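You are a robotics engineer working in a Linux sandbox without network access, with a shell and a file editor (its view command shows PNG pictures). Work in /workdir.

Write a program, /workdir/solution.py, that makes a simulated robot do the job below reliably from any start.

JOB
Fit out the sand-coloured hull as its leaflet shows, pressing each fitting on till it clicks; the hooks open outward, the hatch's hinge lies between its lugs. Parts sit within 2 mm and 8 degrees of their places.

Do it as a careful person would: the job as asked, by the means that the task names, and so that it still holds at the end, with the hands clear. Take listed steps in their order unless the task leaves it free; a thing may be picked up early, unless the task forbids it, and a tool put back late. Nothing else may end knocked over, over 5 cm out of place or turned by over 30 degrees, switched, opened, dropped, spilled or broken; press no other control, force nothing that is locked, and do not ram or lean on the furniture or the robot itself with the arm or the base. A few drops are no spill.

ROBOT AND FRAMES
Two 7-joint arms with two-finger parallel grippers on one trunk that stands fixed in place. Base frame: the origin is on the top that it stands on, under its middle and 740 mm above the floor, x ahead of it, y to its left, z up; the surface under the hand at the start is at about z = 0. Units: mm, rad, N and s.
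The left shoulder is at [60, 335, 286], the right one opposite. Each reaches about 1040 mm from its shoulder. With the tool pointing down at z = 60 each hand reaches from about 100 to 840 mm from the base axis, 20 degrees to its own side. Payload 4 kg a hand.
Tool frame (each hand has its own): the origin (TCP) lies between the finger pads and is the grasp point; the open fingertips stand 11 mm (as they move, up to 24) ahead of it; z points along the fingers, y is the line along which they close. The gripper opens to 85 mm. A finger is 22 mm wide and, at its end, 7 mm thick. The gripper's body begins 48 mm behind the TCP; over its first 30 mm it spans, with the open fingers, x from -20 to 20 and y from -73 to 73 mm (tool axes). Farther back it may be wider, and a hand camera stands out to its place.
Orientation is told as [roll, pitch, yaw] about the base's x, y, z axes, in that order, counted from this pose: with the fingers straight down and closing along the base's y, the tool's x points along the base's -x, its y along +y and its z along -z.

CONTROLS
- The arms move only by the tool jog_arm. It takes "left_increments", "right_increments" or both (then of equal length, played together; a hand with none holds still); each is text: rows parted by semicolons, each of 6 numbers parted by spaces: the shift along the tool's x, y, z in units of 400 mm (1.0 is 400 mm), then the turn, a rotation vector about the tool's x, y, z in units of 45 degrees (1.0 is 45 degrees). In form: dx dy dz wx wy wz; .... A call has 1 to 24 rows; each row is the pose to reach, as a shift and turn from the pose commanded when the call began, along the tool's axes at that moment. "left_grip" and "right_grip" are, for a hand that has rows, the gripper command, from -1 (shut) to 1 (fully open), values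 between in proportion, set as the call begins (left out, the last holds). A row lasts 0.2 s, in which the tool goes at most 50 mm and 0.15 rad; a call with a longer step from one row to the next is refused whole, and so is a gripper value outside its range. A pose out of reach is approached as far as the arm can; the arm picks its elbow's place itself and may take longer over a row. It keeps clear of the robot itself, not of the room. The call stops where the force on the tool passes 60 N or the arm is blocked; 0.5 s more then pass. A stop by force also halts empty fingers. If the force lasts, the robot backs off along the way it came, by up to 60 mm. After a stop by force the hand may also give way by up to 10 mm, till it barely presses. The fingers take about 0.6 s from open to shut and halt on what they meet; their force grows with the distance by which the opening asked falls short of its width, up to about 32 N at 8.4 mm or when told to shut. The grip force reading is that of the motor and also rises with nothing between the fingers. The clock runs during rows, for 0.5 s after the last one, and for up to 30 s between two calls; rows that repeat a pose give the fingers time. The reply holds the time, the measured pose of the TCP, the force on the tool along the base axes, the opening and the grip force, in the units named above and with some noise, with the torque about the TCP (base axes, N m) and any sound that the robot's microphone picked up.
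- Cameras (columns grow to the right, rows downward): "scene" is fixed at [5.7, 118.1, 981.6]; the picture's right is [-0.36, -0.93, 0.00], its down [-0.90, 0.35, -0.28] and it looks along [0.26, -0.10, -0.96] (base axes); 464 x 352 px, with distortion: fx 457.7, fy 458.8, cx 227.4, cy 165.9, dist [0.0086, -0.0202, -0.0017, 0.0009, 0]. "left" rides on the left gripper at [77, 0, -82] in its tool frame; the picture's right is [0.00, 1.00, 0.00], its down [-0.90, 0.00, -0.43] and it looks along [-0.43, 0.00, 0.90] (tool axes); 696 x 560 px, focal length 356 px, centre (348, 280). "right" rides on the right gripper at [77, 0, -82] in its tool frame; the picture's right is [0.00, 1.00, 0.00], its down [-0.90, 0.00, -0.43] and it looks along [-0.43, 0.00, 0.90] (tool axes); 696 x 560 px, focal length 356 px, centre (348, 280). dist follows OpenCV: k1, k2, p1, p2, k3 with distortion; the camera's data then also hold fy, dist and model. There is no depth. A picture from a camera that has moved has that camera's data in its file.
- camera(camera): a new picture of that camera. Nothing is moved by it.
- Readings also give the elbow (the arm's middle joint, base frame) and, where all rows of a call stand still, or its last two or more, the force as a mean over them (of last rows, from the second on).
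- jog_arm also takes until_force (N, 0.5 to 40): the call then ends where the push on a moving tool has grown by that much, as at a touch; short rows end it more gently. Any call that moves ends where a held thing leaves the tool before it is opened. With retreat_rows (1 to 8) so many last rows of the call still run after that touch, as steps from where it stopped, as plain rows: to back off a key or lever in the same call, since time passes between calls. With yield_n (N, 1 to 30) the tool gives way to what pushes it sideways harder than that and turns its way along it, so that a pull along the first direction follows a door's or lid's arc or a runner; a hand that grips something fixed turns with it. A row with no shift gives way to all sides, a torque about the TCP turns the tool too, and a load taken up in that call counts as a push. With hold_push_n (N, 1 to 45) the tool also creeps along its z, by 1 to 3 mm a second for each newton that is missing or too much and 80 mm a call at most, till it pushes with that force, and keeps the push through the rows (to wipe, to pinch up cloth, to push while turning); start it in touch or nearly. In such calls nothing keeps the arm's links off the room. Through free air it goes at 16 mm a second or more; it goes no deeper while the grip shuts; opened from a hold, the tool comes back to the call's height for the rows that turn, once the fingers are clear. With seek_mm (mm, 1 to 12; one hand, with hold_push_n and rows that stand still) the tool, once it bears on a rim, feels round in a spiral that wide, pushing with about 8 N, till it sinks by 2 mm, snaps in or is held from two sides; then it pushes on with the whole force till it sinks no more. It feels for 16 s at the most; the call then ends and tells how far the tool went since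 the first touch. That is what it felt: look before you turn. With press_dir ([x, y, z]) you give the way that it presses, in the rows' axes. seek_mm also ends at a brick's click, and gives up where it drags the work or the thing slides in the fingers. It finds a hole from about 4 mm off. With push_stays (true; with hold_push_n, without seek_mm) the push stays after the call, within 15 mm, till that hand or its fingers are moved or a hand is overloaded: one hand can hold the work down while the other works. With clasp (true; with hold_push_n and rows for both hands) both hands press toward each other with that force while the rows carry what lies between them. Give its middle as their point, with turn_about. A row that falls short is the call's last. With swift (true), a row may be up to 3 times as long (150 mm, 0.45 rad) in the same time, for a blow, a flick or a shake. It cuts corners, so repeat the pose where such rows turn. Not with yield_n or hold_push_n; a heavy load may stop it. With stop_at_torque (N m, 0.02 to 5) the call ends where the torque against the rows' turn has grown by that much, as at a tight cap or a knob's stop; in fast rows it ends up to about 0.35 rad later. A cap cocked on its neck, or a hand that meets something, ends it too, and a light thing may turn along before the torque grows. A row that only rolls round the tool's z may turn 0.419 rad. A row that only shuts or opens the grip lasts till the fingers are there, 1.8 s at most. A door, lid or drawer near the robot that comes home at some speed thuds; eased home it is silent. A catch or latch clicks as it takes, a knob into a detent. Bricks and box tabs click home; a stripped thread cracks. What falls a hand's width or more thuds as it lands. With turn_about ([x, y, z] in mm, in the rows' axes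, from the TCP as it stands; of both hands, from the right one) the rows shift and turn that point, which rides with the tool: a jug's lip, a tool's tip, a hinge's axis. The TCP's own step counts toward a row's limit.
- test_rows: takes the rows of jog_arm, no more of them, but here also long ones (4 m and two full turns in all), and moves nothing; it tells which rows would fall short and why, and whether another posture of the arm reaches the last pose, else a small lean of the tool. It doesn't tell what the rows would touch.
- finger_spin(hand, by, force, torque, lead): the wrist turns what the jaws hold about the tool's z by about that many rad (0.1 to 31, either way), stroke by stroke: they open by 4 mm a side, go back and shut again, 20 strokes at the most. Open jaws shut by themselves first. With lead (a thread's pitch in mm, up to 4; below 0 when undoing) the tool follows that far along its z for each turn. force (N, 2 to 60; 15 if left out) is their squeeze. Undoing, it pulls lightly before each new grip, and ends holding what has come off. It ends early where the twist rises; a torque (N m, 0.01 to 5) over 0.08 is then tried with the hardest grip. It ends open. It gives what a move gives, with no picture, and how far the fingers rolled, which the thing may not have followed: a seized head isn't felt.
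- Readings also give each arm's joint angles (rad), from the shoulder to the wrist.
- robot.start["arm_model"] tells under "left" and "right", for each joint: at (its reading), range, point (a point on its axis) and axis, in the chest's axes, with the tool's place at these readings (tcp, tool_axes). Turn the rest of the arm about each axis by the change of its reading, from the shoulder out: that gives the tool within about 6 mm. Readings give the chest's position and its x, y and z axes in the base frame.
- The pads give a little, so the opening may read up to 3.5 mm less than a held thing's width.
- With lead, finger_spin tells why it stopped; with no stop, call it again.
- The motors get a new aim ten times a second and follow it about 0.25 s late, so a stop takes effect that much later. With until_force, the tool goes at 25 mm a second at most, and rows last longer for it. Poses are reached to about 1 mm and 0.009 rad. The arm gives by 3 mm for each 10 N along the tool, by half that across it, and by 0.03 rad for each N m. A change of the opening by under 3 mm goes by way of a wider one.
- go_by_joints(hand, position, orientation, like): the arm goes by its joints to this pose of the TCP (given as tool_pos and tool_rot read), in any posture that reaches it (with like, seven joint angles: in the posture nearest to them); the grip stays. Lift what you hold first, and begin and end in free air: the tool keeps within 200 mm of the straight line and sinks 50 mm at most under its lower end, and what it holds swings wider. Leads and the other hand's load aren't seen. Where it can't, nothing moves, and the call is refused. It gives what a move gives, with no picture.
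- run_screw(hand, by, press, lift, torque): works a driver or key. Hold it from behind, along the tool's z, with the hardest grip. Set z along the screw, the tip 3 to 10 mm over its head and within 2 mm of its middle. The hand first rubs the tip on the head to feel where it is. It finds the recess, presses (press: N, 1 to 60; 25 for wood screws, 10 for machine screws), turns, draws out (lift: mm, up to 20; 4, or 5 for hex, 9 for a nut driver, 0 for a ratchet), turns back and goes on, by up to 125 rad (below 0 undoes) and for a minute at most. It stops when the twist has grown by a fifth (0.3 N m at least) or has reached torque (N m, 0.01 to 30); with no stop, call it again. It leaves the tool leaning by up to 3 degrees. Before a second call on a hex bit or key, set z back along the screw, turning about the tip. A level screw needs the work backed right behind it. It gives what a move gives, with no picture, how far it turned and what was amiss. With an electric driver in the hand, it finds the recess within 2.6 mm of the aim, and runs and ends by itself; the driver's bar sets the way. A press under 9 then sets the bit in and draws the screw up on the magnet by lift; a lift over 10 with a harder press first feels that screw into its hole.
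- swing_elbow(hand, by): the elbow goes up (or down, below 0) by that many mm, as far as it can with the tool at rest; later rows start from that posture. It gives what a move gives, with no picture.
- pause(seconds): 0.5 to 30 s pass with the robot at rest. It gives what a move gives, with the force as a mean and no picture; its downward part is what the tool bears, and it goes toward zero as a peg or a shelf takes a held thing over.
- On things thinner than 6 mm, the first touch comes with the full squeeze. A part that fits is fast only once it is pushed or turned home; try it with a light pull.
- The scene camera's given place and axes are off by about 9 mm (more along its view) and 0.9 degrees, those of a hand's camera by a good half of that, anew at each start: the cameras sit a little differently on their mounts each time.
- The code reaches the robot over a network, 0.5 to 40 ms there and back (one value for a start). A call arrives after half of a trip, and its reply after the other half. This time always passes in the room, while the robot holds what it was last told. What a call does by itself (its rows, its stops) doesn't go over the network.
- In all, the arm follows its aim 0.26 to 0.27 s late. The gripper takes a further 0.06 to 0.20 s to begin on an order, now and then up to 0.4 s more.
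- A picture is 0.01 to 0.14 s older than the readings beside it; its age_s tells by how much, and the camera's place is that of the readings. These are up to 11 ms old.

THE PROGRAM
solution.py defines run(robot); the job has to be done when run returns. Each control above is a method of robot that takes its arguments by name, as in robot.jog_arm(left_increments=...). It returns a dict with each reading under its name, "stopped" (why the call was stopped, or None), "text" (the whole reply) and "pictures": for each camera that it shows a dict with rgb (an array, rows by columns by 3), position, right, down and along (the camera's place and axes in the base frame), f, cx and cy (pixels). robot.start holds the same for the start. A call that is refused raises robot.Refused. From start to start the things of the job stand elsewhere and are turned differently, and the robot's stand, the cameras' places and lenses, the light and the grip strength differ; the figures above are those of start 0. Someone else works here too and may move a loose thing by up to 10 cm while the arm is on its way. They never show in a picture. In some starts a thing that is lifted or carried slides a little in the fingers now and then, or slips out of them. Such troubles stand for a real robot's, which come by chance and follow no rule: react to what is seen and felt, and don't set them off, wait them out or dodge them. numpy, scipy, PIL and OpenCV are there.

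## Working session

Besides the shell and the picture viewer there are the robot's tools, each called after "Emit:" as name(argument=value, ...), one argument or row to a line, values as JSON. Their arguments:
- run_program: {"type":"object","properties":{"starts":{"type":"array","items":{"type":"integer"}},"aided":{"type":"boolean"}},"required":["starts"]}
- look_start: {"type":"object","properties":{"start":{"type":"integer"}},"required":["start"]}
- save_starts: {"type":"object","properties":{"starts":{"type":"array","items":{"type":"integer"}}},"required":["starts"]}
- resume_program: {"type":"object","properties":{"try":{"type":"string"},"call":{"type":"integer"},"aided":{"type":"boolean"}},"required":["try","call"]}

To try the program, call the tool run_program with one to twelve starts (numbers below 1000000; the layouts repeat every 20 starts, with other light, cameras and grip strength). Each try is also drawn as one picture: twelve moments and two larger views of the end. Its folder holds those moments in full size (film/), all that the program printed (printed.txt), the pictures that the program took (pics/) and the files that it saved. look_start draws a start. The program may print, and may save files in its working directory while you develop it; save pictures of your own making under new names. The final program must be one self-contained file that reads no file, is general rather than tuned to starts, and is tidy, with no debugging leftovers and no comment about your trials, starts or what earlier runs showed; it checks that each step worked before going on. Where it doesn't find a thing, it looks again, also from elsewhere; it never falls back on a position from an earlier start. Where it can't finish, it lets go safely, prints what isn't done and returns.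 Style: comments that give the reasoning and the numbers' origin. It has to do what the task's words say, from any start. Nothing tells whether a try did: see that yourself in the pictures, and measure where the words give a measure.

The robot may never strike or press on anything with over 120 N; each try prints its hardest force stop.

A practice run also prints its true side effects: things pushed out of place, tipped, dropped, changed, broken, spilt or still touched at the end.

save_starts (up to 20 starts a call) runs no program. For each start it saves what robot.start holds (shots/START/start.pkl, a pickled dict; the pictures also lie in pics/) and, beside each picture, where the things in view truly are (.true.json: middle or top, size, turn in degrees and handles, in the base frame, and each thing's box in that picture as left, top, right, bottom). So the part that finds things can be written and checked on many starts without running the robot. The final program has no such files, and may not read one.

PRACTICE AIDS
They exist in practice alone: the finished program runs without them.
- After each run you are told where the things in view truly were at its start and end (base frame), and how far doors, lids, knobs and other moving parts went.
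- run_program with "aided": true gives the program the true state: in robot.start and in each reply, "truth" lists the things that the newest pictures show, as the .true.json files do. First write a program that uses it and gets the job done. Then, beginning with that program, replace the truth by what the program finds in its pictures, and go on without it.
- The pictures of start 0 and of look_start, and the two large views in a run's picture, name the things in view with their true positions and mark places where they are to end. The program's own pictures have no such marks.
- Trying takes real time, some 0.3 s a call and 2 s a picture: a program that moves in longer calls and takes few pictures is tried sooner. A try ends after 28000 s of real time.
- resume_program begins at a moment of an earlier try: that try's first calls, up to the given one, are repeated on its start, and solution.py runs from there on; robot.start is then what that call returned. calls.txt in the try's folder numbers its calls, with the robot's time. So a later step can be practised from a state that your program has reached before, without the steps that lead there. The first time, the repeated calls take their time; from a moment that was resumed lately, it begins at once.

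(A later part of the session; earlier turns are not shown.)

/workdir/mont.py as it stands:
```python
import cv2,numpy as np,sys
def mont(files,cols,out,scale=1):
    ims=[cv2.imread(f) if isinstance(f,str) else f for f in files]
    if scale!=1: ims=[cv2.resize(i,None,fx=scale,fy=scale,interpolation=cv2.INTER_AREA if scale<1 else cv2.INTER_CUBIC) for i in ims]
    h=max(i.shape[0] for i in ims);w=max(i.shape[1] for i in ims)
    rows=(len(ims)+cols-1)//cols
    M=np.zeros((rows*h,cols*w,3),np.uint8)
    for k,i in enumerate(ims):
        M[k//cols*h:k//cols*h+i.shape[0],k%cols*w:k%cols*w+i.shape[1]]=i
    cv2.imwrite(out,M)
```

```bash
cd /workdir; awk -v a=1328 -v b=1800 '{n=substr($1,2)+0; if(n>=a&&n<=b)print}' runs/024_start7/trace.txt | grep -v "study \|reviewed" | cut -c1-190
```

```text
[1328] == attempt mud flap [ 52.  152.6  16. ] setbacks 3 t 2617.8
[1328]    SEARCH mud flap [467.25 216.68  34.63]
[1361]     + mud flap [224.9 -16.7   2.5] err [-0.1 -0.7  0.5] yaw 104/60 tilt 90/90
[1424]     + mud flap [225.  -16.4   2.4] err [ 0.  -0.4  0.4] yaw -88/60 tilt 90/90
[1424] plan 0.6s right DOWN [225.  -15.   -0.2] z[0. 0. 1.] x[0. 1. 0.] w 22.0 tip [ 6.5  0.  16.3] tilt 50/40 cam [ 0.   0.8 -0.6] spare 14 8 cost 0.40 0.07 q3 0.7 0.0
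[1429]    pickview 301 m 0.87 a 0.91
[1435]    measure 302 w 21.8 m 0.81 a 0.97 [-0.07  0.06  0.76 -0.06  0.16  0.03] err [ 0.1  1.1 -0.1] yaw -12/-139 tilt 90/90 hull [0. 0.]
[1437]    >> go_by_joints stopped (right hand): the held thing left the tool; the commanded pose is now the measured one
[1437] XX attempt Dropped it slipped out of the fingers
[1450] == attempt mud flap [ 52.  152.6  16. ] setbacks 4 t 2942.0
[1450]    SEARCH mud flap [239.28 -36.56  13.55]
[1459]     + mud flap [231.8 -34.    2.5] err [-0.2  0.   0.5] yaw -70/93 tilt 90/90
[1483]     + mud flap [232.1 -33.6   2.4] err [0.1 0.4 0.4] yaw -46/93 tilt 90/90
[1510]     + mud flap [454.8 216.5  34.6] err [-0.2 -0.5  0.6] yaw 91/-90 tilt 91/91
[1519]     + mud flap [455.  216.4  34.8] err [-0.  -0.6  0.8] yaw 90/-90 tilt 91/91
[1519] plan: none 1.3s
[1519]    DRAG mud flap [455.  216.4  34.8]
[1521]    pickview 328 m 0.82 a 0.96
[1523]    push 5 {} foot None F [-0.2  0.5  5.2]
[1525]    dragged to [486.8 248.2  34.8] 17s
[1525]    -> False
[1525] == attempt mud flap [ 52.  152.6  16. ] setbacks 4 t 3117.3
[1525]    SEARCH mud flap [486.79 248.23  34.82]
[1535]     + mud flap [464.4 276.6   3.3] err [0.4 0.6 1.3] yaw 56/-3 tilt 90/90
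[1546]     + mud flap [464.4 276.4   3.5] err [0.4 0.4 1.5] yaw 98/-3 tilt 90/90
[1546] plan 0.4s left DOWN [133.9 -24.3   2.2] z[0.87 0.5  0.  ] x[-0. -0.  1.] w 22.0 tip [-0.5  0.  22.5] tilt 1/0 cam [0.9 0.5 0. ] spare 14 8 cost 0.21 0.18 q3 0.35 0.0
[1551]    pickview 335 m 0.79 a 0.95
[1557] XX attempt Setback the fingers did not close on it
[1568]     + mud flap [464.7 279.9   2.6] err [-0.3 -0.1  0.6] yaw -3/-4 tilt 90/90
[1568] == attempt mud flap [ 52.  152.6  16. ] setbacks 5 t 3222.8
[1577]     + mud flap [464.9 279.9   2.7] err [-0.1 -0.1  0.7] yaw 5/-4 tilt 90/90
[1577] plan 0.3s right DOWN [150.  -15.   -0.2] z[0. 0. 1.] x[ 0.87 -0.5   0.  ] w 22.0 tip [ 4.9  0.  26.6] tilt 40/50 cam [ 0.6 -0.3 -0.8] spare 7 8 cost 0.59 0.07 q3 0.0 0.0
[1582]    pickview 342 m 0.85 a 0.88
[1586] XX attempt Setback the right arm was stopped on its way
[1587]    >> jog_arm heard: pop
[1598]     + mud flap [464.8 280.    2.3] err [-0.2 -0.   0.3] yaw 45/-4 tilt 90/90
[1598] == attempt mud flap [ 52.  152.6  16. ] setbacks 6 t 3282.7
[1609]     + mud flap [464.7 279.9   2.3] err [-0.3 -0.1  0.3] yaw 43/-4 tilt 90/90
[1609] plan 0.5s right DOWN [150.  -15.   -0.2] z[0. 0. 1.] x[0.87 0.5  0.  ] w 22.0 tip [ 5.3  0.  19.1] tilt 40/50 cam [-0.6 -0.3  0.8] spare 7 8 cost 0.62 0.14 q3 0.0 -0.35
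[1615]    pickview 349 m 0.84 a 0.86
[1617]    >> go_by_joints heard: snap
[1619] XX attempt Setback the right arm was stopped on its way
[1620]    >> jog_arm heard: pop
[1630]     + mud flap [464.6 280.1   2.3] err [-0.4  0.1  0.3] yaw 95/-4 tilt 90/90
[1630] == attempt mud flap [ 52.  152.6  16. ] setbacks 7 t 3358.0
[1641]     + mud flap [464.8 280.    2.4] err [-0.2 -0.   0.4] yaw 29/-4 tilt 90/90
[1641] plan 0.5s right DOWN [150.  -15.   -0.2] z[0. 0. 1.] x[0.5  0.87 0.  ] w 22.0 tip [ 5.2  0.  26.9] tilt 40/50 cam [-0.3 -0.6  0.8] spare 7 8 cost 0.58 0.14 q3 0.0 -0.35
[1647]    pickview 356 m 0.81 a 0.85
[1649]    >> go_by_joints heard: snap
[1655]    measure 357 w 22.1 m 0.78 a 0.87 [ 0.25  0.01  0.66 -0.11  0.37  0.41] err [0.3 0.5 0.7] yaw -34/72 tilt 89/90 hull [0. 0.]
[1660]    measure 358 w 22.1 m 0.79 a 0.82 [ 1.04 -0.13  1.82  0.26  2.65  0.01] err [ 0.1 -0.1 -1.1] yaw 60/-120 tilt 3/2 hull [0. 0.]
[1662]    >> jog_arm stopped in row 1 (right hand): the force on the tool changed by as much as was asked; the commanded pose now lies on the row's line, as far along as the tool got
[1664]    -> False
[1664] == attempt mud flap [ 52.  152.6  16. ] setbacks 7 t 3427.2
[1678]     + mud flap [150.1 -15.1  18.6] err [ 0.1 -0.1 -0.4] yaw 59/-120 tilt 0/0
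[1678] plan 0.7s right seat w 22.0 tip [ 6.9  0.  17.8] tilt 10/10 cam [-0.   1.   0.2] spare 14 8 cost 0.02 0.07 q3 0.0 0.0
[1682]    pickview 362 m 0.90 a 0.90
[1689]    measure 363 w 21.9 m 0.82 a 0.97 [-0.68 -0.02 -0.31  0.11 -1.23 -0.07] err [-0.4 -1.  -0.3] yaw 60/-120 tilt 1/0 hull [0. 0.]
[1699] XX attempt Dropped it slipped out of the fingers
[1710]     + mud flap [509.1 236.3   2.3] err [0.1 0.3 0.3] yaw 100/63 tilt 90/90
[1710] == attempt mud flap [ 52.  152.6  16. ] setbacks 8 t 3526.7
[1721]     + mud flap [508.9 236.6   2.3] err [-0.1  0.6  0.3] yaw 16/63 tilt 90/90
[1721] plan 0.5s left DOWN [133.9 -24.3   2.2] z[0.87 0.5  0.  ] x[-0. -0.  1.] w 37.0 tip [-0.5  6.  18.5] tilt 0/0 cam [ 0.5 -0.9  0. ] spare 14 8 cost 0.26 0.18 q3 0.0 0.0
[1729]    pickview 370 m 0.85 a 0.99
[1735]    measure 371 w 36.9 m 0.89 a 1.00 [ 0.29  0.22 -0.41 -0.08  2.84 -0.1 ] err [ 0.9 -0.   0.3] yaw 3/96 tilt 90/90 hull [ 0.21 -0.19]
[1747]    measure 372 w 36.9 m 0.89 a 1.00 [ 0.22  0.04 -0.33 -0.09  0.71  0.07] err [-0.1  0.7  0.6] yaw 88/123 tilt 90/90 hull [0. 0.]
[1749]    >> jog_arm stopped in row 1 (left hand): the force on the tool changed by as much as was asked; the commanded pose now lies on the row's line, as far along as the tool got
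[1751]    -> False
[1751] == attempt mud flap [ 52.  152.6  16. ] setbacks 8 t 3599.5
[1765]     + mud flap [150.2 -15.8   2.5] err [ 0.2 -0.8  0.5] yaw 81/-150 tilt 90/90
[1765] plan 0.6s right DOWN [150.  -15.   -0.2] z[0. 0. 1.] x[0. 1. 0.] w 22.0 tip [ 6.7  0.  25.9] tilt 50/40 cam [ 0.   0.8 -0.6] spare 14 8 cost 0.31 0.21 q3 -0.35 -0.35
[1772]    pickview 376 m 0.86 a 0.90
[1780]    measure 377 w 22.2 m 0.84 a 0.96 [-0.51 -0.18  1.17  0.25 -0.1  -0.2 ] err [ 0.6  0.4 -1. ] yaw -112/10 tilt 90/90 hull [0. 0.]
[1785]    measure 378 w 22.2 m 0.78 a 0.93 [-0.1  -0.06  0.1   0.11  0.13 -0.12] err [ 0.2 -0.8  0.5] yaw 90/-90 tilt 0/0 hull [0.48 0.75]
[1787]    >> jog_arm stopped in row 1 (right hand): the force on the tool changed by as much as was asked; the commanded pose now lies on the row's line, as far along as the tool got
[1789]    -> False
[1789] GAVE UP 8 mud flap: it slipped out of the fingers
[1789] == attempt mud flap [-52.  152.6  16. ] setbacks 0 t 3675.1
[1799]     + mud flap [232.3 -33.8   2.4] err [0.3 0.2 0.4] yaw -23/93 tilt 90/90
[1799] plan 0.7s right DOWN [255.  -30.   -0.2] z[0. 0. 1.] x[ 0.5  -0.87  0.  ] w 22.0 tip [ 5.2  0.  26.9] tilt 40/50 cam [-0.3  0.6  0.8] spare 14 8 cost 0.31 0.28 q3 0.0 -0.7
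```

```bash
cd /workdir; cat src/e_plan.py; sed -n 60,181p src/b_models.py
```

```text
# --------------------------------------------------------------------- grasps

FINGER_GAP = 1.2  # the least room at the fingers: what the pictures and the arm may be off together
STEEPEST = 58 * DEG  # leaning farther, the gripper's body comes down to the table
APPROACH = 30  # from this far back the hand goes in a straight line


@functools.cache
def grasps(kind):
    """Every way to hold a fitting: the tool's poses in its frame, the widths, and how poor each hold is."""
    poses, widths, costs = [], [], []
    offset, depth = grid(np.arange(-15, 16, 3), np.r_[2.5:10:0.5, 10:36:1.5]).T
    for rank, (closing, width, points) in enumerate(kind.pinches):
        middle = points.mean(0)
        points, spots = points - middle, kind.shape.spots - middle
        proud = spots[abs(spots @ closing) > width / 2 + 0.7]  # the pads must not meet these first
        for angle in np.arange(0, 360, 10) * DEG:
            along = turn(closing * angle) @ (-Z if abs(closing[2]) < 0.5 else X)
            side = np.cross(closing, along)
            tip = (points @ along).min() + depth

            def between(some, margin):
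                return (abs(some @ side - offset[:, None]) < 11 + margin) & (some @ along < tip[:, None] + margin)

            held = between(points, 0)
            area = held.sum(1)
            centre = held @ points / np.maximum(area, 1)[:, None] + middle
            lever = abs(np.cross(centre, closing)[:, 2])
            # Best is a large patch, in the middle of the pads and in line with the push; a square
            # centimetre is plenty.  The first pinch is the one the camera sees the fitting best in.
            cost = (-np.log(np.clip(area, 1, 100) / min(len(points), 100)) + 0.03 * lever + 0.02 * abs(offset)
                    + 0.01 * depth + 0.4 * (rank > 0 and kind is not WHEEL))
            for i in np.flatnonzero((area >= 10) & ~between(proud, 2).any(1) & (tip - (spots @ along).min() < 55)):
                origin = middle + side * offset[i] + along * (tip[i] - tip_lead(width))
                for s in (1, -1):  # the camera on either side; over a hook's mouth, the bend hides its peg
                    poses.append(frame(origin, np.c_[s * side, s * closing, along]))
                    widths.append(width)
                    costs.append(cost[i] + 0.4 * (kind is HOOK) * max(s * side[0], 0))
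    return np.array(poses), np.array(widths), np.array(costs)


def leaning(tools, widths):
    """A cost for each tool pose that grows with its lean; infinite if the fingers would meet the table."""
    x, y, z, height = tools[:, 2].T
    tilt = np.arccos(np.clip(-z, -1, 1))
    lowest = height + z * tip_lead(widths) - 11 * abs(x) - (widths / 2 + 7) * abs(y)
    return np.where((tilt < STEEPEST) & (lowest > FINGER_GAP + TABLE.high[2]), (tilt / (50 * DEG)) ** 2 + abs(y), np.inf)


def room(tool, width, spares, obstacles):
    """(spare opening, least gap) for the hand to come in, shut and leave again; None if it does not fit."""
    shut = obstacles.gap(carried(tool, hand_cloud(width)), 5)
    options = []
    for spare in spares:
        gap = shut
        for back in (0, 6, 15, APPROACH):
            if gap >= FINGER_GAP:
                gap = obstacles.gap(carried(backed(tool, back), hand_cloud(width + spare)), gap)
        if gap >= FINGER_GAP:
            options.append((min(gap, spare / 2), spare, gap))
    return max(options)[1:] if options else None


@dataclass
class Goal:
    """Where a fitting may be taken: any of several poses that share one cost."""
    cost: float
    poses: list
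    seat: bool = False


@dataclass
class Stop:
    """One end of a transfer: the fitting's pose, the arm's joints and the fingers' spare opening."""
    pose: np.ndarray
    joints: np.ndarray
    spare: float
    cost: float


@dataclass
class Transfer:
    arm: Arm
    grasp: np.ndarray
    width: float
    pick: Stop
    place: Stop
    seat: bool


def reach(arm, pose, grasp, width, spares, obstacles):
    """The Stop at which an arm holds a fitting that stands at `pose`, or None."""
    tool = pose @ grasp
    if arm.solve(tool, 0) is None and arm.solve(tool, 0.7) is None and arm.solve(tool, -0.7) is None:
        return None
    fit = room(tool, width, spares, obstacles)
    joints = fit and arm.posture(tool, obstacles, also=(backed(tool, APPROACH), raised(tool, APPROACH)))
    if joints is None:
        return None
    cramped = 5 - min(fit[1], fit[0] / 2) + 0.5 * (12 - obstacles.gap(carried(tool, PALM), 12))
    stretched = max(1 - joints[3], 0)
    return Stop(pose, joints, fit[0], 0.07 * cramped + 3 * stretched + 0.2 * abs(joints[2]))


def release(arm, goal, grasp, width, obstacles):
    """The first Stop among a goal's poses that an arm can reach with a given grasp, or None."""
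    stops = (reach(arm, pose, grasp, width, (8, 4), obstacles) for pose in goal.poses)
    return next(filter(None, stops), None)


def can_right(kind, pose, arms):
    """Whether a hand can lean toward the side of a fitting that is to come up next, as it must to turn it."""
    if pose[2, 2] > 0.5:
        return True
    top = pose[:3, :3] @ (Z if pose[2, 2] > -0.5 else -kind.stands[1])
    along = -unit(Z + 1.2 * top)
    closing = unit(np.cross(Z, top))
    tools = [frame(pose[:3, 3] * [1, 1, 0] + 10 * Z - 22 * along, np.c_[np.cross(s * closing, along), s * closing, along])
             for s in (1, -1)]
    return any(obstacles.gap(carried(tool, PALM)) > 5 and arm.posture(tool, obstacles, [raised(tool, APPROACH)]) is not None
               for arm, _, obstacles in arms for tool in tools)


def plan(kind, pose, goals, arms, jitter):
    """The cheapest Transfer of a fitting to one of the goals, or None.

    arms: (arm, cost of using it, its obstacles).  jitter varies the choice after a setback.
    """
    poses, widths, costs = grasps(kind)
    costs = costs + 0.5 * leaning(pose @ poses, widths) + jitter(len(costs))
    picks, best, found = {}, np.inf, None
    for goal in sorted(goals, key=lambda goal: goal.cost):
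        totals, patience = costs + goal.cost + leaning(goal.poses[0] @ poses, widths), 3000
        for i, (arm, extra, obstacles) in itertools.product(np.argsort(totals), arms):
            if totals[i] > best - 0.1 or totals[i] == np.inf or patience < 0:
                break
            if totals[i] + extra < best - 0.1:
                if (arm, i) not in picks:
                    picks[arm, i] = reach(arm, pose, poses[i], widths[i], (14, 7), obstacles)
                pick = picks[arm, i]
                place = pick and release(arm, goal, poses[i], widths[i], obstacles)
                patience -= len(goal.poses) if pick else 0
                if place:
                    cost = totals[i] + extra + pick.cost + place.cost + 0.02 * abs(pick.joints - place.joints).max()
                    if cost < best:
                        best, found = cost, Transfer(arm, poses[i], widths[i], pick, place, goal.seat)
    return found


        axes = aligned(down, -Z)
        return frame(-axes @ self.shape.middle * [1, 1, 0] + Z * (self.shape.corners @ unit(down)).max(), axes)


def patch(*bounds):
    return filled(box(*bounds), 1.0)


def across(angles, width, height):
    """Pinches across a round body."""
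    return [(turn(Z * a * DEG) @ Y, width, patch(-1.5, 1.5, 0, 0, 0, height) @ turn(Z * a * DEG).T) for a in angles]


def squarely(x, y, z):
    """The three pinches of a block of this size."""
    return [(Y, y, patch(-x / 2, x / 2, 0, 0, 0, z)), (X, x, patch(0, 0, -y / 2, y / 2, 0, z)),
            (Z, z, patch(-x / 2, x / 2, -y / 2, y / 2, z / 2, z / 2))]


def holes(*places):
    return [((x, y, 0.5), -Z, 6.5 * X, 1) for x, y in places]


def straps():
    """The box's two straps run over its lid and end 2 mm short of its underside."""
    spots = [((s * 11, z), s * X, 1 if z > 2 else -1) for s in (-1, 1) for z in (0.8, 6, 12, 20.5)]
    spots += [((x, 22), Z, 1) for x in (-10, -5, 5, 10)] + [((x, 0), -Z, -1) for x in (-9.5, -6, 6, 9.5)]
    return [((x, y, z), normal, 4.5 * Y, dark) for (x, z), normal, dark in spots for y in (-11, 11)]


ANY_FACE = [-Z, X, -X, Y, -Y, Z]
PLATE = Kind("armour plate", ("green", "dark"), Shape([("green", block(0, 0, 25.9, 21.9, 0, 9))]),
             squarely(52, 44, 9), ANY_FACE, twins=2, flips=(X, 2), entry=8, marks=holes((14, 0), (-14, 0)))
HATCH = Kind("hatch cover", ("green", "dark"),
             Shape([("green", turned(0, 0, (18, 0), (18, 9), (8, 11))), ("green", box(-27.7, -17, -4.7, 4.7, 0.2, 8.8))]),
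             across((0, 25, -25, 45, -45), 36, 9) + [(Z, 11, patch(-6, 6, -6, 6, 5.5, 5.5))],
             [-Z, -X, Z], twins=1, flips=(X, 2), entry=8, marks=holes((0, 0)))
WHEEL = Kind("spare wheel", ("green", "dark"),
             Shape([("green", turned(0, 0, (14, 0), (15, 1.2), (15, 12.3), (14.2, 13)))],
                   [("green", turned(0, 0, (4.5, 12), (4.5, 14)))]),
             across(range(0, 180, 30), 30, 13) + [(Z, 14, patch(-3, 3, -3, 3, 7, 7))],
             [-Z, *(turn(Z * a * DEG) @ X for a in range(0, 360, 30)), Z], twins=12, flips=(X, 2), entry=10, marks=holes((0, 0)))
BOX = Kind("stowage box", ("green", "dark"), Shape([("green", block(0, 0, 10.9, 19.9, 0, 22))]),
           squarely(22, 40, 22), ANY_FACE, twins=2, flips=(Y, 4), entry=8, marks=straps())
HOOK = Kind("tow hook", ("red", "dark"), hook_shape(),
            [(Y, 8, np.vstack([patch(-6.5, -0.5, 0, 0, 12, 31), patch(-2.5, 10.5, 0, 0, 32, 37)])),
             (X, 21, patch(4, 4, -4, 4, 25, 30)), (Z, 38, patch(1.5, 4.5, -4, 4, 19, 19))],
            [-Z, -X, Y + 0.07 * Z, -Y + 0.07 * Z],  # on its side, the flange props it up by 4 degrees
            twins=1, flips=(X, 1), entry=9)
FLAP = Kind("mud flap", ("dark",),
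            Shape([("dark", block(0, 0, 2.15, 10.9, 7.5, 37)), ("dark", block(0, 0, 2.2, 7.5, 0.2, 7.5))]),
            [(Y, 22, patch(-2, 2, 0, 0, 8, 37)), (X, 4.6, patch(0, 0, -11, 11, 8, 37)),
             (Z, 37, patch(-2, 2, -7, 7, 18.5, 18.5))], [-Z, X, -X], twins=2, flips=(X, 2), entry=8)
KINDS = (PLATE, HATCH, WHEEL, BOX, HOOK, FLAP)

# The leaflet's steps in their order, with each seat in the hull's frame.  The
# quarter turn puts the hatch's hinge toward its lugs and the hooks' mouths outward.
STEPS = [(kind, frame(place, turn(-Z * np.pi / 2))) for kind, place in (
    (PLATE, (0, -24.52, 52)), (HATCH, (0, 57.51, 52)), (WHEEL, (0, -124.62, 52)), (BOX, (0, 157.57, 30)),
    (HOOK, (16, -160.05, 24)), (HOOK, (-16, -160.05, 24)),
    (FLAP, (52, -161.6, 16)), (FLAP, (-52, -161.6, 16)), (FLAP, (52, 152.6, 16)), (FLAP, (-52, 152.6, 16)))]

HULL = hull_shape()
RACK = Shape([("white", block(0, 0, 23.9, 110, 4.7, 5))],  # its shaded sides look like the table
             [("metal", block(0, 0, 23.8, 109.9, 0, 4.7))] +
             [("white", block(0, y, 11.3, 7.8, 5, 15)) for y in range(-90, 91, 36)])

# Generous bounds, in the hull's frame, of what shares the bench and must be left alone: the
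# other kit's loose wheels, the other kit itself, and the wall beyond the box end.
NEIGHBOURS = Shape([], [("any", box(-176, 92, -431, -308, 0, 24)), ("any", box(130, 500, -900, -300, 0, 300)),
                        ("any", box(-250, 500, -900, -450, 0, 170)), ("any", box(-900, 600, 380, 500, 0, 1500))])
# A fingertip stalls beside a track's end at the box end, although nothing is to be seen there.
GUARDS = Shape([], [("any", prism(38 * s, 68 * s, [(124, 8), (144, 22), (144, 36), (134, 48.5), (124, 48.5)]))
                    for s in (-1, 1)])

# In the base frame: the table top, the trunk with its foot plate, and the arms' columns.  The table is
# set a little low, since the fingertips must come right down to it for a flap that lies flat.
TABLE = Solid("table", box(-300, 1000, -900, 1000, -50, -0.8))
TRUNK = [Solid("any", turned(0, 0, (47, 0), (47, 1000))), Solid("any", box(0, 66, -28, 28, 70, 110))]
COLUMNS = {hand: Solid("any", turned(60, y, (58, 0), (58, 330))) for hand, y in (("left", 330), ("right", -330))}


def leaflet(foot=80, slope=0, span=(-310, 310)):
    """The bound of the leaflet, in the hull's frame.  It leans back from a line behind the cradle."""
    profile = ((0, 0), (175, 275), (420, 275), (420, 0))
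    return Solid("any", np.array([[foot + slope * y + x, y, z] for x, z in profile for y in span], float))


def tip_lead(opening):
    """How far the fingertips stand ahead of the TCP; the linkage swings them forward as it shuts."""
    return np.interp(opening, [0, 13, 30, 51, 68, 85], [24.1, 24.1, 23.6, 20.8, 16.8, 11])


def finger_solids(opening):
    """What the hand's own camera sees of it, in the tool frame."""
    half, tip = opening / 2, tip_lead(opening)
    solids = [box(-22, 22, -45, 45, -100, -47)]
    for s in (-1, 1):
        solids += [box(-11, 11, s * half, s * (half + 7), tip - 38, tip),
                   box(-8, 8, s * (half + 7), s * (half + 14), tip - 45, tip - 6),
                   np.vstack([box(-19, 19, s * half, s * (half + 32), tip - 55, tip - 39),
                              box(-19, 19, s * 8, s * (half + 36), -70, -60)])]
    return [Solid("finger", corners) for corners in solids]


# The hand as balls, in the tool frame.  One finger is given from its pad's face and tip.
FINGER = np.vstack([balls(grid(np.linspace(-11, 11, 7), [0, 7], [0, -3.5, -7, -11, -16, -22, -29, -37])),
                    balls(grid(np.linspace(-11, 11, 7), [3.5], [0])),
                    balls(grid([-7, -2.3, 2.3, 7], [13], [-6.5, -11, -16, -22, -29, -37])),
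                    balls(grid([-11, 0, 11], [8, 16, 25], [-49, -60]), 8)])
PALM = np.vstack([balls(grid([0], np.linspace(-52, 52, 7), [-69, -85]), 22),  # the body
                  balls(grid([0], [0], [-105, -135]), 46),
                  balls(grid([70, 81, 92], [-7, 7], [-91, -110]), 11),  # the camera
                  balls(grid([-43], [-12, 12], [-96, -112]), 15),
                  balls(grid([60], [-36, 0, 36], [-155]), 28)])  # the wrist's module


def hand_cloud(opening):
    finger = FINGER + [0, opening / 2, tip_lead(opening), 0]
    return np.vstack([finger, finger * [1, -1, 1, 1], PALM])
```

```bash
cd /workdir; cat rr.sh; ./rr.sh 024_start7 1582 1588 right; ./rr.sh 024_start7 1615 1620 right;  ./rr.sh 024_start7 1647 1655 right; ./rr.sh 024_start7 1116 1130 right; sed -n 1,58p src/b_models.py
```

```text
#!/bin/bash
# rr.sh RUN a b hand: short replies
python3 - "$@" <<'PY'
import sys,re
run,a,b=sys.argv[1],int(sys.argv[2]),int(sys.argv[3]);hand=sys.argv[4] if len(sys.argv)>4 else 'left'
for blk in re.split(r'\n(?=#\d+ )','\n'+open(f'runs/{run}/replies.txt').read()):
    m=re.match(r'#(\d+) (\w+) (.*)',blk)
    if not m or not a<=int(m[1])<=b or m[2] in('camera',): continue
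    g=lambda k:(re.search(hand+'_'+k+r': (.*)',blk) or [0,''])[1]
    extra=[l for l in blk.split('\n')[1:] if l and not l.startswith(('left_','right_','time','chest','head'))]
    arg=re.sub(r"'(like|orientation)': \[.*?(\]|$)",'',m[3]);arg=re.sub(r'(\.\d\d)\d+',r'\1',arg);arg=re.sub(r"(0.00 0.00 0.00 0 0 0;?)+",'0',arg)
    print(m[1],m[2],arg[:110],'\n    ',g('tool_pos'),g('tool_rot'),'F',g('ft_force'),'w',g('grip_width'),g('grasp_force'),' | '.join(extra)[:160])
PY
1583 jog_arm {'right_increments': '-0.00 0.00 0.06 0 0 0', 'until_force': 4} 
     [437.3, 282.2, 28.8] [0.002, 0.695, 3.07] F [-2.0, 1.9, 2.3] w 29.0 0.1 right joints allow a turn about the tool's z of: [2.094, -5.061]
1584 go_by_joints {'hand': 'right', 'position': [441.03, 281.51, 25.81], , } 
     [439.5, 283.2, 27.0] [0.003, 0.695, 3.068] F [-1.2, 2.3, 1.8] w 29.0 0.1 
1585 go_by_joints {'hand': 'right', 'position': [441.03, 281.51, 25.81], , } 
     [439.5, 283.2, 27.0] [0.003, 0.695, 3.068] F [-1.4, 1.9, 1.9] w 29.0 0.2 
1586 go_by_joints {'hand': 'right', 'position': [441.03, 281.51, 25.81], , } 
     [439.5, 283.2, 27.0] [0.003, 0.695, 3.068] F [-1.8, 2.5, 2.1] w 29.0 0.0 
1587 jog_arm {'right_increments': '0.03 0.00 -0.04 0 0 0;0.07 0.00 -0.08 0 0 0', 'until_force': 8} 
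     [441.4, 280.8, 71.6] [0.002, 0.696, 3.077] F [-0.4, -0.4, 0.4] w 29.0 0.1 right joints allow a turn about the tool's z of: [2.094, -4.887] | heard: pop
1588 jog_arm {'right_increments': '0', 'right_grip': 1.0} 
     [441.4, 281.0, 71.6] [0.002, 0.696, 3.077] F [0.3, 0.0, -0.7] w 85.1 0.1 right joints allow a turn about the tool's z of: [2.094, -4.887]
1616 jog_arm {'right_increments': '-0.00 0.00 0.06 0 0 0', 'until_force': 4} 
     [447.4, 282.1, 29.7] [-0.002, -0.693, -0.07] F [-0.8, 1.3, 3.2] w 28.7 0.1 right joints allow a turn about the tool's z of: [5.236, -1.745]
1617 go_by_joints {'hand': 'right', 'position': [449.51, 281.14, 26.01], , } 
     [447.8, 282.8, 27.8] [-0.004, -0.693, -0.072] F [-2.2, 2.0, 2.3] w 28.7 0.1 heard: snap
1618 go_by_joints {'hand': 'right', 'position': [449.51, 281.14, 26.01], , } 
     [447.9, 282.8, 27.8] [-0.002, -0.693, -0.072] F [-1.7, 2.7, 1.6] w 28.7 0.1 
1619 go_by_joints {'hand': 'right', 'position': [449.51, 281.14, 26.01], , } 
     [447.9, 282.8, 27.8] [-0.002, -0.693, -0.072] F [-2.8, 3.1, 1.8] w 28.7 0.0 
1620 jog_arm {'right_increments': '-0.03 -0.00 -0.04 0 0 0;-0.07 -0.00 -0.08 0 0 0', 'until_force': 8} 
     [448.6, 280.9, 71.3] [0.002, -0.694, -0.07] F [0.2, 0.2, -0.1] w 29.2 0.1 right joints allow a turn about the tool's z of: [5.236, -1.745] | heard: pop
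1648 jog_arm {'right_increments': '-0.00 0.00 0.07 0 0 0', 'until_force': 4} 
     [441.4, 281.6, 29.8] [-0.002, -0.7, -0.068] F [-0.1, 0.7, 0.4] w 28.8 0.0 right joints allow a turn about the tool's z of: [5.236, -1.745]
1649 go_by_joints {'hand': 'right', 'position': [441.96, 281.45, 26.13], , } 
     [441.6, 282.4, 28.6] [-0.004, -0.698, -0.066] F [0.7, 2.6, 3.0] w 28.6 0.0 heard: snap
1650 go_by_joints {'hand': 'right', 'position': [441.96, 281.45, 26.13], , } 
     [441.6, 282.3, 28.5] [-0.005, -0.698, -0.066] F [1.4, 2.3, 2.6] w 28.6 0.0 
1651 go_by_joints {'hand': 'right', 'position': [441.96, 281.45, 26.13], , } 
     [441.6, 282.3, 28.4] [-0.005, -0.698, -0.066] F [0.5, 3.4, 3.3] w 28.6 0.1 
1652 jog_arm {'right_increments': '0', 'right_grip': np.float64(-0.69)} 
     [442.3, 281.1, 26.9] [-0.002, -0.694, -0.072] F [-1.1, 1.3, 2.9] w 22.1 26.2 right joints allow a turn about the tool's z of: [5.061, -1.745]
1653 go_by_joints {'hand': 'right', 'position': [442.3, 281.1, 44.9], , } 
     [442.7, 280.8, 44.5] [-0.002, -0.694, -0.072] F [0.4, 0.1, 0.1] w 22.1 26.5 
1654 pause {'seconds': 0.5} 
     [442.6, 281.1, 44.8] [0.0, -0.694, -0.072] F [0.9, 0.1, -0.3] w 22.1 26.6 
1117 go_by_joints {'hand': 'right', 'position': [364.51, -104.10, 66.54], , } 
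     [364.7, -104.1, 66.4] [0.012, 0.026, 1.58] F [0.0, 0.0, -0.2] w 22.2 26.9 
1118 jog_arm {'right_increments': '00.00  
     [364.3, -102.6, 56.3] [0.011, 0.019, 1.581] F [-2.6, 3.5, 7.4] w 22.2 26.2 right joints allow a turn about the tool's z of: [1.92, -6.283] | heard: snap
1119 jog_arm {'right_increments': '0.00 0.00 -0.00 0 0 0;0.00 0.00 -0.00 0 0 0;0.00 0.00 -0.00 0 0 0;0.00 0.00 -0.00 0 0 0' 
     [364.3, -102.5, 56.3] [0.011, 0.021, 1.581] F [-1.5, 2.6, 2.3] w 22.2 25.9 right joints allow a turn about the tool's z of: [1.92, -6.283]
1120 jog_arm {'right_increments': '0.00 0.00 -0.00 0 0 0;0.00 0.00 -0.00 0 0 0;0.00 0.00 -0.00 0 0 0;0.00 0.00 -0.00 0 0 0' 
     [364.5, -102.9, 56.3] [0.012, 0.023, 1.579] F [-0.6, 2.8, 0.0] w 22.2 26.0 right joints allow a turn about the tool's z of: [1.92, -6.283] | heard: pop
1121 jog_arm {'right_increments': '0', 'right_grip': -0.28} 
     [364.5, -103.9, 56.7] [0.011, 0.031, 1.58] F [0.0, 0.1, 1.3] w 30.1 0.0 right joints allow a turn about the tool's z of: [1.92, -6.283]
1122 go_by_joints {'hand': 'right', 'position': [364.82, -102.96, 86.68], , } 
     [364.9, -102.6, 87.1] [0.011, 0.031, 1.58] F [0.6, -0.2, 0.0] w 30.1 0.0 
1123 jog_arm {'right_increments': '0', 'right_grip': -1.0} 
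     [364.9, -102.6, 87.1] [0.011, 0.031, 1.58] F [-0.3, -0.3, 1.0] w 0.0 21.8 right joints allow a turn about the tool's z of: [1.92, -6.283]
1124 go_by_joints {'hand': 'right', 'position': [364.13, -96.69, 110.91], , } 
     [364.1, -96.5, 110.3] [-0.002, -0.002, -0.003] F [0.1, -0.9, 0.3] w 0.0 21.5 
1125 go_by_joints {'hand': 'right', 'position': [364.13, -96.69, 80.91], , } 
     [364.2, -96.6, 80.3] [-0.004, -0.002, -0.005] F [0.2, 0.2, -0.2] w 0.0 21.9 
1126 jog_arm {'right_increments': '00.00  
     [364.2, -96.4, 76.8] [-0.004, -0.002, -0.005] F [-1.0, 0.4, 5.0] w 0.0 17.4 right joints allow a turn about the tool's z of: [6.283, -1.745] | heard: snap
1127 go_by_joints {'hand': 'right', 'position': [364.13, -96.69, 110.91], , } 
     [363.9, -97.1, 111.2] [-0.002, -0.003, -0.003] F [0.2, 0.3, 0.0] w 0.0 21.6 
1128 pause {'seconds': 0.5} 
     [363.8, -97.3, 110.7] [-0.002, -0.002, -0.003] F [-0.1, 0.1, 0.4] w 0.0 21.6 
1130 jog_arm {'right_increments': '0', 'right_grip': 1.0} 
     [363.8, -97.2, 110.7] [-0.002, -0.002, -0.003] F [-0.4, 0.1, 0.2] w 85.2 0.0 right joints allow a turn about the tool's z of: [6.283, -1.745]
# ------------------------------------------------------- the kit and its bench
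# All sizes are measured on the things themselves, from close pictures.


def hull_shape():
    """The hull on its cradle.  Origin: on the table under its middle; y runs to the box end."""
    traced = [("sand", prism(-42.69, 42.69, [(-130.7, 45.4), (-107.9, 51.5), (132.2, 51.5), (135.4, 45.7)])),
              ("sand", box(-21.74, 21.74, 130, 169.06, 12, 30.7))]  # the deck, and the box's shelf
    bulk = [("dark", box(-42, 42, -146, -128, 12, 42)), ("sand", box(-42, 42, -120, 138, 12, 41)),
            ("sand", box(-42, 42, -153, -145, 12, 20)), ("sand", turned(0, -124.62, (10, 44), (10, 52))),
            ("sand", box(-23, 23, -51, 3, 50, 52.5)), ("sand", turned(0, 57.5, (20, 50), (20, 52.5))),
            ("metal", box(-76, 76, -190, 184, 0, 8))]
    track = [(-147.6, 22), (-147.6, 35), (-137, 48.5), (-98, 63.5), (98, 63.5), (134, 48.5), (144, 36), (144, 22),
             (130, 8), (-130, 8)]
    for s in (-1, 1):
        traced += [("sand", block(16 * s, -160.05, 7.84, 7.84, 14, 32.5))]  # hook socket
        traced += [("sand", block(52 * s, y, 11.32, 6.24, 12, 23.4)) for y in (-161.6, 152.6)]  # flap sockets
        bulk += [("dark", prism(44.8 * s, 61 * s, track)), ("sand", box(5.2 * s, 9.5 * s, 78, 88, 51, 58)),
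                 ("sand", box(44 * s, 60 * s, -155, -146, 12, 22)), ("sand", box(44 * s, 60 * s, 138, 148, 12, 20)),
                 ("sand", box(25 * s, 38 * s, -152, -144, 20, 36)), ("sand", box(25 * s, 30 * s, 136, 143, 20, 36))]
        bulk += [("white", block(67 * s, y, 4, 15, 8, 16)) for y in (-88, 85)]  # the cradle's stops
        bulk += [("white", block(52 * s, y, 8, 4, 8, 16)) for y in (-173, 171)]
    for x, y, foot, top in ((0, -124.62, 52, 61.6), (0, -38.53, 52.75, 59.6), (0, -10.5, 52.75, 59.6),
                            (0, 57.51, 52.9, 59.65), (11, 157.57, 30.7, 37.5), (-11, 157.57, 30.7, 37.5)):
        traced += [("pin", turned(x, y, (2.9, foot), (2.9, top - 1.6), (1.75, top)))]
    return Shape(traced, bulk)


def hook_shape():
    """Peg, flange, shank and the bend in six pieces; it opens toward +x."""
    solids = [("dark", block(0, 0, 4, 4, 0, 8)), ("red", box(-6.75, 7, -5.9, 5.9, 7.7, 10.5)),
              ("red", box(-6.5, 0, -4, 4, 10.5, 27.5))]
    for start in np.linspace(np.pi, -15 * DEG, 7)[:-1]:
        arc = [(r, start - part * 32.5 * DEG) for r in (4.3, 10.5) for part in (0, 0.5, 1)]
        solids += [("red", np.array([[4 + r * np.cos(a), y, 27.5 + r * np.sin(a)] for r, a in arc for y in (-4, 4)]))]
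    return Shape(solids)


class Kind:
    """One kind of fitting.  Its origin is under its foot, with z up as it sits on the hull.

    pinches: (closing direction, width, a point for each mm2 midway between the faces gripped)
    stands:  the directions that may point down when it is set on the table
    twins:   how many turns about z leave it looking the same
    flips:   (axis, count) of the turns that leave only its outline much the same
    marks:   what tells those apart: (spot, its normal, step to plain ground, +1 if dark or -1 if plain)
    entry:   how far above its seat it first meets the pin or socket
    """

    def __init__(self, name, colours, shape, pinches, stands, twins, flips, entry, marks=()):
        self.name, self.colours, self.shape, self.pinches = name, colours, shape, pinches
        self.stands, self.entry, self.marks = stands, entry, marks
        self.twins = [frame(axes=turn(Z * 2 * np.pi * i / twins)) for i in range(twins)]
        rolls = [turn(flips[0] * 2 * np.pi * i / flips[1]) for i in range(flips[1])]
        self.flips = [frame(shape.middle - axes @ shape.middle, axes) for axes in rolls]
        self.cloud = balls(shape.spots[::3])

    def lying(self, down):
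```

```bash
cd /workdir; cat src/d_arm.py; cat dev.py
```

```text
# ----------------------------------------------------------------------- arms

UPRIGHT = np.diag([-1.0, 1, -1])  # the tool's axes at roll = pitch = yaw = 0
LINKS = (420.8, 314.4, 309.5)  # shoulder to elbow to wrist to TCP, from the robot's arm model
# Joint limits, likewise, except that the first one keeps the elbow in front of the trunk.
LOWER = np.array([-3.054, -2.199, -3.054, 0.035, -3.054, -2.042, -3.054])
UPPER = np.array([1.75, 2.199, 3.054, 2.531, 3.054, 2.042, 3.054])
OPEN = 85.0


class Setback(Exception):
    """This attempt has failed; the next one starts with a fresh look."""


class Blocked(Setback):
    """There is no way to a pose, and nothing has moved."""


class Dropped(Setback):
    """The fitting is no longer in the fingers."""


def about_z(angle):
    c, s = np.cos(angle), np.sin(angle)
    return np.array([[c, -s, 0], [s, c, 0], [0, 0, 1]])


def about_y(angle):
    c, s = np.cos(angle), np.sin(angle)
    return np.array([[c, 0, s], [0, 1, 0], [-s, 0, c]])


def raised(pose, by):
    return frame(Z * by) @ pose


def backed(tool, by):
    return tool @ frame(-Z * by)


class Link:
    """The line to the robot; it keeps the latest readings and all that was heard."""

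    def __init__(self, robot):
        self.robot, self.readings, self.sounds = robot, dict(robot.start), []

    @property
    def fast(self):
        """How many fittings have clicked on and not popped off again."""
        return len(self.sounds) - 2 * self.sounds.count("pop")

    def call(self, control, **arguments):
        try:
            reply = getattr(self.robot, control)(**arguments)
        except self.robot.Refused as refusal:
            raise Blocked(str(refusal)) from refusal
        self.readings.update(reply)
        for line in re.findall(r"heard: (.*)", reply["text"]):
            self.sounds += re.findall(r"snap|click|pop", line)
        return reply


class Arm:
    """One arm: its kinematics, its camera and its plain moves."""

    def __init__(self, link, hand):
        self.link, self.hand, self.camera = link, hand, Camera()
        side = 1 if hand == "left" else -1
        self.shoulder = np.array([60, 330 * side, 285.8])
        self.signs = np.array([-side, 1, side, 1, side, 1, side])
        self.holding = None  # the width of what is in the fingers

    def reading(self, name):
        return np.array(self.link.readings[f"{self.hand}_{name}"], float)

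    @property
    def tool(self):
        return frame(self.reading("tool_pos"), Rotation.from_euler("xyz", self.reading("tool_rot")).as_matrix() @ UPRIGHT)

    @property
    def joints(self):
        return self.reading("joint angles")

    @property
    def opening(self):
        return float(np.clip(self.reading("grip_width"), 0, OPEN))

    def forward(self, joints):
        """The tool's pose, and the links as balls.  The links' small sideways offsets are left out."""
        angles, axes, ends = joints * self.signs, np.eye(3), [self.shoulder]
        for i, length in enumerate(LINKS):
            axes = axes @ about_z(angles[2 * i]) @ about_y(angles[2 * i + 1])
            ends.append(ends[-1] + axes[:, 2] * length)
        centres = np.vstack([np.linspace(ends[0], ends[1], 7)[3:], np.linspace(ends[1], ends[2], 6)[1:],
                             np.linspace(ends[2], ends[3], 7)[1:4]])
        return frame(ends[3], axes @ about_z(angles[6] + np.pi)), balls(centres, [62] * 5 + [56] * 5 + [50] * 2)

    def solve(self, tool, swivel):
        """The elbow-up joints for a pose, with the upper arm's own turn given; None if out of reach."""
        upper, fore, hand = LINKS
        wrist = tool[:3, 3] - hand * tool[:3, 2] - self.shoulder
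        bend = (wrist @ wrist - upper ** 2 - fore ** 2) / (2 * upper * fore)
        if not -1 < bend < 0.97:  # nearly stretched, the arm is too soft and too slow
            return None
        elbow, third = np.arccos(bend), swivel * self.signs[2]
        x, y, z = about_z(third) @ [fore * np.sin(elbow), 0, upper + fore * bend]
        if abs(wrist[2]) > np.hypot(x, z):
            return None
        second = np.arccos(wrist[2] / np.hypot(x, z)) - np.arctan2(x, z)
        first = np.arctan2(wrist[1], wrist[0]) - np.arctan2(y, x * np.cos(second) + z * np.sin(second))
        rest = (about_z(first) @ about_y(second) @ about_z(third) @ about_y(elbow)).T @ tool[:3, :3] @ about_z(np.pi)
        fifth = np.arctan2(rest[1, 2], rest[0, 2])
        fifth -= np.pi * np.sign(fifth) * (abs(fifth) > 2.4)  # bend the wrist the other way rather than wind it up
        rest = about_z(fifth).T @ rest
        angles = [first, second, third, elbow, fifth, np.arctan2(rest[0, 2], rest[2, 2]), np.arctan2(rest[1, 0], rest[1, 1])]
        joints = (angles * self.signs + np.pi) % (2 * np.pi) - np.pi
        return joints if ((joints > LOWER + 0.06) & (joints < UPPER - 0.06)).all() else None

    def posture(self, tool, obstacles, also=()):
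        """Joints for a pose that keep the links clear and also serve some poses near it; None if there are none."""
        for swivel in (0, 0.35, -0.35, 0.7, -0.7, 1.1, -1.1):
            every = [self.solve(pose, swivel) for pose in (tool, *also)]
            if all(q is not None and abs(q - every[0]).max() < 1 for q in every):
                # 0.2 rad of the last joint's range stay in hand for corrections on the spot.
                if abs(every[0][6]) < UPPER[6] - 0.2 and obstacles.gap(self.forward(every[0])[1]) > 10:
                    return every[0]
        return None

    def clear(self, stations, cloud, obstacles, margin, tight_ends=(True, True)):
        """Whether the way through some (tool, joints) stations, going by the joints, keeps a margin."""
        samples, run = [], [0]
        for (a, qa), (b, qb) in itertools.pairwise(stations):
            slips = a[:3, 3] - self.forward(qa)[0][:3, 3], b[:3, 3] - self.forward(qb)[0][:3, 3]
            length = norm(b[:3, 3] - a[:3, 3]) + 80 * abs(qb - qa).max()
            for t in np.linspace(0, 1, int(length / 8) + 2):
                samples.append((run[-1] + t * length, qa + t * (qb - qa), slips[0] + t * (slips[1] - slips[0])))
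            run.append(run[-1] + length)

        def gap(joints, slip):
            tool, links = self.forward(joints)
            return min(obstacles.gap(carried(frame(slip) @ tool, cloud)), obstacles.gap(links) + 8)

        # Near its ends the way may be a little tighter than the ends themselves, as it bows.
        first, last = (0.6 * gap(*samples[i][1:]) - 0.3 if tight else margin for i, tight in zip((0, -1), tight_ends))
        return all(gap(joints, slip) > min(margin, first + 0.2 * max(s - 35, 0), last + 0.2 * max(run[-1] - s - 35, 0))
                   for s, joints, slip in samples[::4] + samples)

    def act(self, control, **arguments):
        """Call a control, and notice if what was held has gone."""
        reply = self.link.call(control, **arguments)
        if self.holding and ("left the tool" in reply["text"] or self.opening < self.holding - 4):
            self.holding = None
            raise Dropped("it slipped out of the fingers")
        return reply

    def go(self, tool, joints=None, within=2.0):
        """Go by the joints, which is more exact than rows, and make sure of having arrived."""
        like = self.joints if joints is None else joints
        for _ in range(3):
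            reply = self.act("go_by_joints", hand=self.hand, position=tool[:3, 3].tolist(), like=like.tolist(),
                             orientation=Rotation.from_matrix(tool[:3, :3] @ UPRIGHT).as_euler("xyz").tolist())
            off = norm(difference(self.tool, tool) * [1, 1, 1, 20, 20, 20])
            if reply["stopped"] and "left the tool" not in reply["text"]:
                break
            if off < within:
                return
        if off > 2.5:
            raise Setback(f"the {self.hand} arm was stopped on its way")

    def jog(self, shifts, **options):
        """Rows of shifts, given along the base axes."""
        rows = ";".join("%.5f %.5f %.5f 0 0 0" % tuple(shift @ self.tool[:3, :3] / 400) for shift in shifts)
        return self.act("jog_arm", **{f"{self.hand}_increments": rows}, **options)

    def feel(self, shift, force):
        """Move in a straight line, but stop at a touch; tells whether there was one."""
        count = int(norm(shift) / 45) + 1
        return bool(self.jog([shift * (i + 1) / count for i in range(count)], until_force=force)["stopped"])

    def push(self, direction, force, rows=12, **options):
        self.jog(np.zeros((rows, 3)), hold_push_n=force, press_dir=(direction @ self.tool[:3, :3]).tolist(), **options)

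    def ease(self):
        """Take back a push step by step.  Opening the fingers under load gives a jerk that can undo a click."""
        for _ in range(8):
            load = self.reading("ft_force")[2]
            if load < 1.2:  # twice the sensor's noise
                break
            self.jog([Z * max(0.2 * load, 0.8) * share for share in (0.5, 1, 1, 1)])  # the arm gives 0.3 mm per N

    def grip(self, opening):
        self.holding = None
        for _ in range(2):  # the report of a late slip halts the fingers once
            if not self.jog(np.zeros((1, 3)), **{f"{self.hand}_grip": min(opening / OPEN, 1) * 2 - 1})["stopped"]:
                break

    def view(self):
        self.act("pause", seconds=0.5)  # a picture is up to 0.14 s old, so the arm must have been still
        picture = self.act("camera", camera=self.hand)["pictures"][self.hand]
        return View(picture, self.camera, self.tool, self.opening)

    def follow(self, stations):
        for tool, joints in stations:
            if norm(difference(tool, self.tool) * [1, 1, 1, 50, 50, 50]) > 1.5 or abs(joints - self.joints).max() > 0.2:
                self.go(tool, joints)

    def station(self, tool, near):
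        """(tool, joints) with a posture close to `near`, or None."""
        for change in (0, 0.2, -0.2):
            joints = self.solve(tool, near[2] + change)
            if joints is not None and abs(joints - near).max() < 1.2:
                return tool, joints
        return None

    def swing(self, start, end, cloud, obstacles):
        """Stations of a free move: straight, or up, across and down; None if blocked."""
        tops = max(start[0][2, 3], end[0][2, 3]) + np.array([0, 40, 90, 160, 250])
        ways = [[end]] + [[self.station(raised(tool, top - tool[2, 3]), joints) for tool, joints in (start, end)] + [end]
                          for top in tops]
        return next((way for way in ways if all(way) and self.clear([start, *way], cloud, obstacles, 15)), None)

    def explore(self, start, end, cloud, obstacles):
        """Stations of a roundabout move, found by growing trees of free moves from both ends; None if blocked."""
        def nearest(tree, joints):
            return min(tree, key=lambda way: norm(way[-1][1] - joints))

        def free(a, b):
            return self.clear([a[-1], b[-1]], cloud, obstacles, 15, (len(a) == 1, len(b) == 1))

        random, trees = np.random.default_rng(0), ([[start]], [[end]])
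        for side in (0, 1) * 200:
            aim = random.dirichlet(np.ones(3)) @ [start[1], end[1], self.rest()[1]] + random.normal(0, 0.3, 7)
            stem = nearest(trees[side], aim)
            joints = np.clip(aim + random.uniform(0.2, 0.9) * (stem[-1][1] - aim), LOWER + 0.15, UPPER - 0.15)
            branch = stem + [(self.forward(joints)[0], joints)]
            if free(branch, branch) and free(stem, branch):
                trees[side].append(branch)
                other = nearest(trees[1 - side], joints)
                if free(branch, other):
                    first, second = (other, branch) if side else (branch, other)
                    return first[1:] + second[::-1]
        return None

    def glide(self, start, end, cloud, obstacles, via):
        """Stations of a carry that stays low, so that what slips does not fall far; None if blocked."""
        corners = np.array([start[0][:3, 3], *via, end[0][:3, 3]])
        places = [corners[0]]
        for a, b in itertools.pairwise(corners):
            places += list(np.linspace(a, b, int(norm((b - a)[:2]) / 70) + 2)[1:])
        run = np.r_[0, np.cumsum(norm(np.diff(places, axis=0)[:, :2], axis=1) + 1)]
        postures = [start[1] + t * (end[1] - start[1]) for t in run / run[-1]]

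        def at(i, height):
            return self.station(frame((*places[i][:2], height), self.forward(postures[i])[0][:3, :3]), postures[i])

        lowest, heights = min(corners[0][2], corners[-1][2]), [corners[0][2]]
        for i in range(len(places) - 1):
            # Beside something too tall to lift it over, the first or last leg has to be a tight one.
            for tight, height in itertools.product((False, True), np.arange(lowest, 260, 8)):
                a, b = at(i, height), at(i + 1, height)
                if a and b and self.clear([a, b], cloud, obstacles, 9, (tight and i == 0, tight and i == len(places) - 2)):
                    heights.append(height)
                    break
            else:
                return None
        heights.append(corners[-1][2])
        stations = [at(i, max(pair)) for i, pair in enumerate(itertools.pairwise(heights))] + [end]
        return stations if all(stations) else None

    def rest(self):
        """The station of the arm stood up high on its own side, out of the way and out of sight."""
        joints = np.array([0.12, 0, 0, 1.1, 0, 1.1, np.clip(self.joints[6], -2.5, 2.5)])
        return self.forward(joints)[0], joints


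import pickle,time,json,sys,glob
from prog import *
import prog
from mont import mont
np.set_printoptions(suppress=True,precision=2,linewidth=190)
KN={k.name:k for k in KINDS}
def records(run):
    f=open(run+'/views.pkl','rb');R=[]
    while True:
        try: R.append(pickle.load(f))
        except Exception: return R
class Fake:
    Refused=KeyError
    def __init__(s,st): s.start=st
class Log:
    def __init__(s,run):
        s.dir=glob.glob(f'runs/{run}' if 'start' in run else f'runs/{run}*')[0];s.files={tuple(np.round(json.load(open(f))['position'],1))+(f[:-5].split('_')[-1],):f[:-5]+'.png' for f in glob.glob(s.dir+'/pics/*.json')}
        s.R=records(s.dir);s.V={r[1]:r for r in s.R if r[0]=='view'};s.cache={}
        s.job=Job(Fake(pickle.load(open('shots/0/start.pkl','rb'))));s.arm={a.hand:a for a in s.job.arms}
        for i in (0,1): s.view(i)
        for a in s.job.arms:
            t,q=a.rest();s.job.link.readings[a.hand+'_joint angles']=q;s.job.link.readings[a.hand+'_tool_pos']=t[:3,3]
    def view(s,i):
        if i not in s.cache:
            _,_,call,pic,hand,tool,op,truth=s.V[i]
            if 'rgb' not in pic: pic=dict(pic,rgb=cv2.imread(s.files[tuple(np.round(pic['position'],1))+(hand,)])[:,:,::-1].copy())
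            v=View(pic,s.arm[hand].camera,tool,op);v.truth=truth;v.id=i;v.tool=tool;v.opening=op;v.rgb=pic['rgb'];v.hand=hand;s.cache[i]=v
        return s.cache[i]
    def set(s,st):
        j=s.job;j.hull=st['hull'];j.rack=st['rack'];j.loose=[Thing(KN[n],p) for n,p in st['loose']];j.fitted={i:STEPS[i] for i in st['fitted']}
        for h,m in st['mounts'].items(): s.arm[h].camera.mount=m
        if not hasattr(s,'leaf') and s.of('calibrated'):
            s.leaf=1;c=s.of('calibrated')[0];s.set(c[-1]);j.find_leaflet([s.view(i) for i in range(s.of('calibrate')[0][1],c[1])]);return s.set(st)
        j.carrying=st['carrying'] and (KN[st['carrying'][0]],st['carrying'][1]);return j
    def of(s,tag): return [r for r in s.R if r[0]==tag]
def draw(view,items,job=None,scale=1,crop=None,reach=2):
    """items: (shape,pose,others)"""
    im=cv2.resize(view.rgb[:,:,::-1],None,fx=scale,fy=scale,interpolation=cv2.INTER_CUBIC)
    for shape,pose,others in items:
        P,u,n,c=outline(shape,pose,view,others)
        if not len(P): continue
        d=edge_offsets(view,u,n,c,reach)
        for p,e in zip((u+.5)*scale-.5,d): cv2.circle(im,tuple(np.int32(p*16)),8 if scale<2 else 14,(255,0,255) if np.isnan(e) else (0,255,0) if abs(e)<1 else (0,0,255),-1,shift=4)
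    if crop is not None:
        c,r=crop;u=np.clip(view.project(np.array(c,float)),r,np.array([696,560])-r)*scale;r*=scale;x,y=np.int32(u)-int(r);im=im[max(y,0):y+int(2*r),max(x,0):x+int(2*r)].copy()
    cv2.putText(im,str(view.id),(4,16),0,.55,(0,255,255),1)
    return im
def world(j):
    return [(HULL,j.hull,j.solids(HULL))]+([(RACK,j.rack,j.solids(RACK))] if j.rack is not None else [])+[(t.kind.shape,t.pose,j.solids(t)) for t in j.loose]
def classes(v):
    im=np.zeros((560,696,3),np.float32)
    for c,col in dict(red=(0,0,255),green=(0,200,0),sand=(0,200,255),dark=(200,0,200),white=(255,255,255),table=(160,100,0)).items(): im+=v.colour[c][...,None]*np.float32(col)
    return im.clip(0,255).astype(np.uint8)
def recal(L):
    """recalibrate both cameras from the log's calibration views, with the present code"""
    out={}
    for (_,a,s0),(_,b,s1) in zip(L.of('calibrate'),L.of('calibrated')):
        V=[L.view(i) for i in range(a,b)];cam=V[0].camera;cam.mount=s1['mounts'][V[0].hand]
        p,m=refine(HULL,s1['hull'],freedom((2,2,.5),(.1,.1,1)),V,[],(4,3,2,2),cam);out[V[0].hand]=cam.mount
    for r in L.R:
        if isinstance(r[-1],dict) and 'mounts' in r[-1]: r[-1]['mounts'].update(out)
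    return out
```

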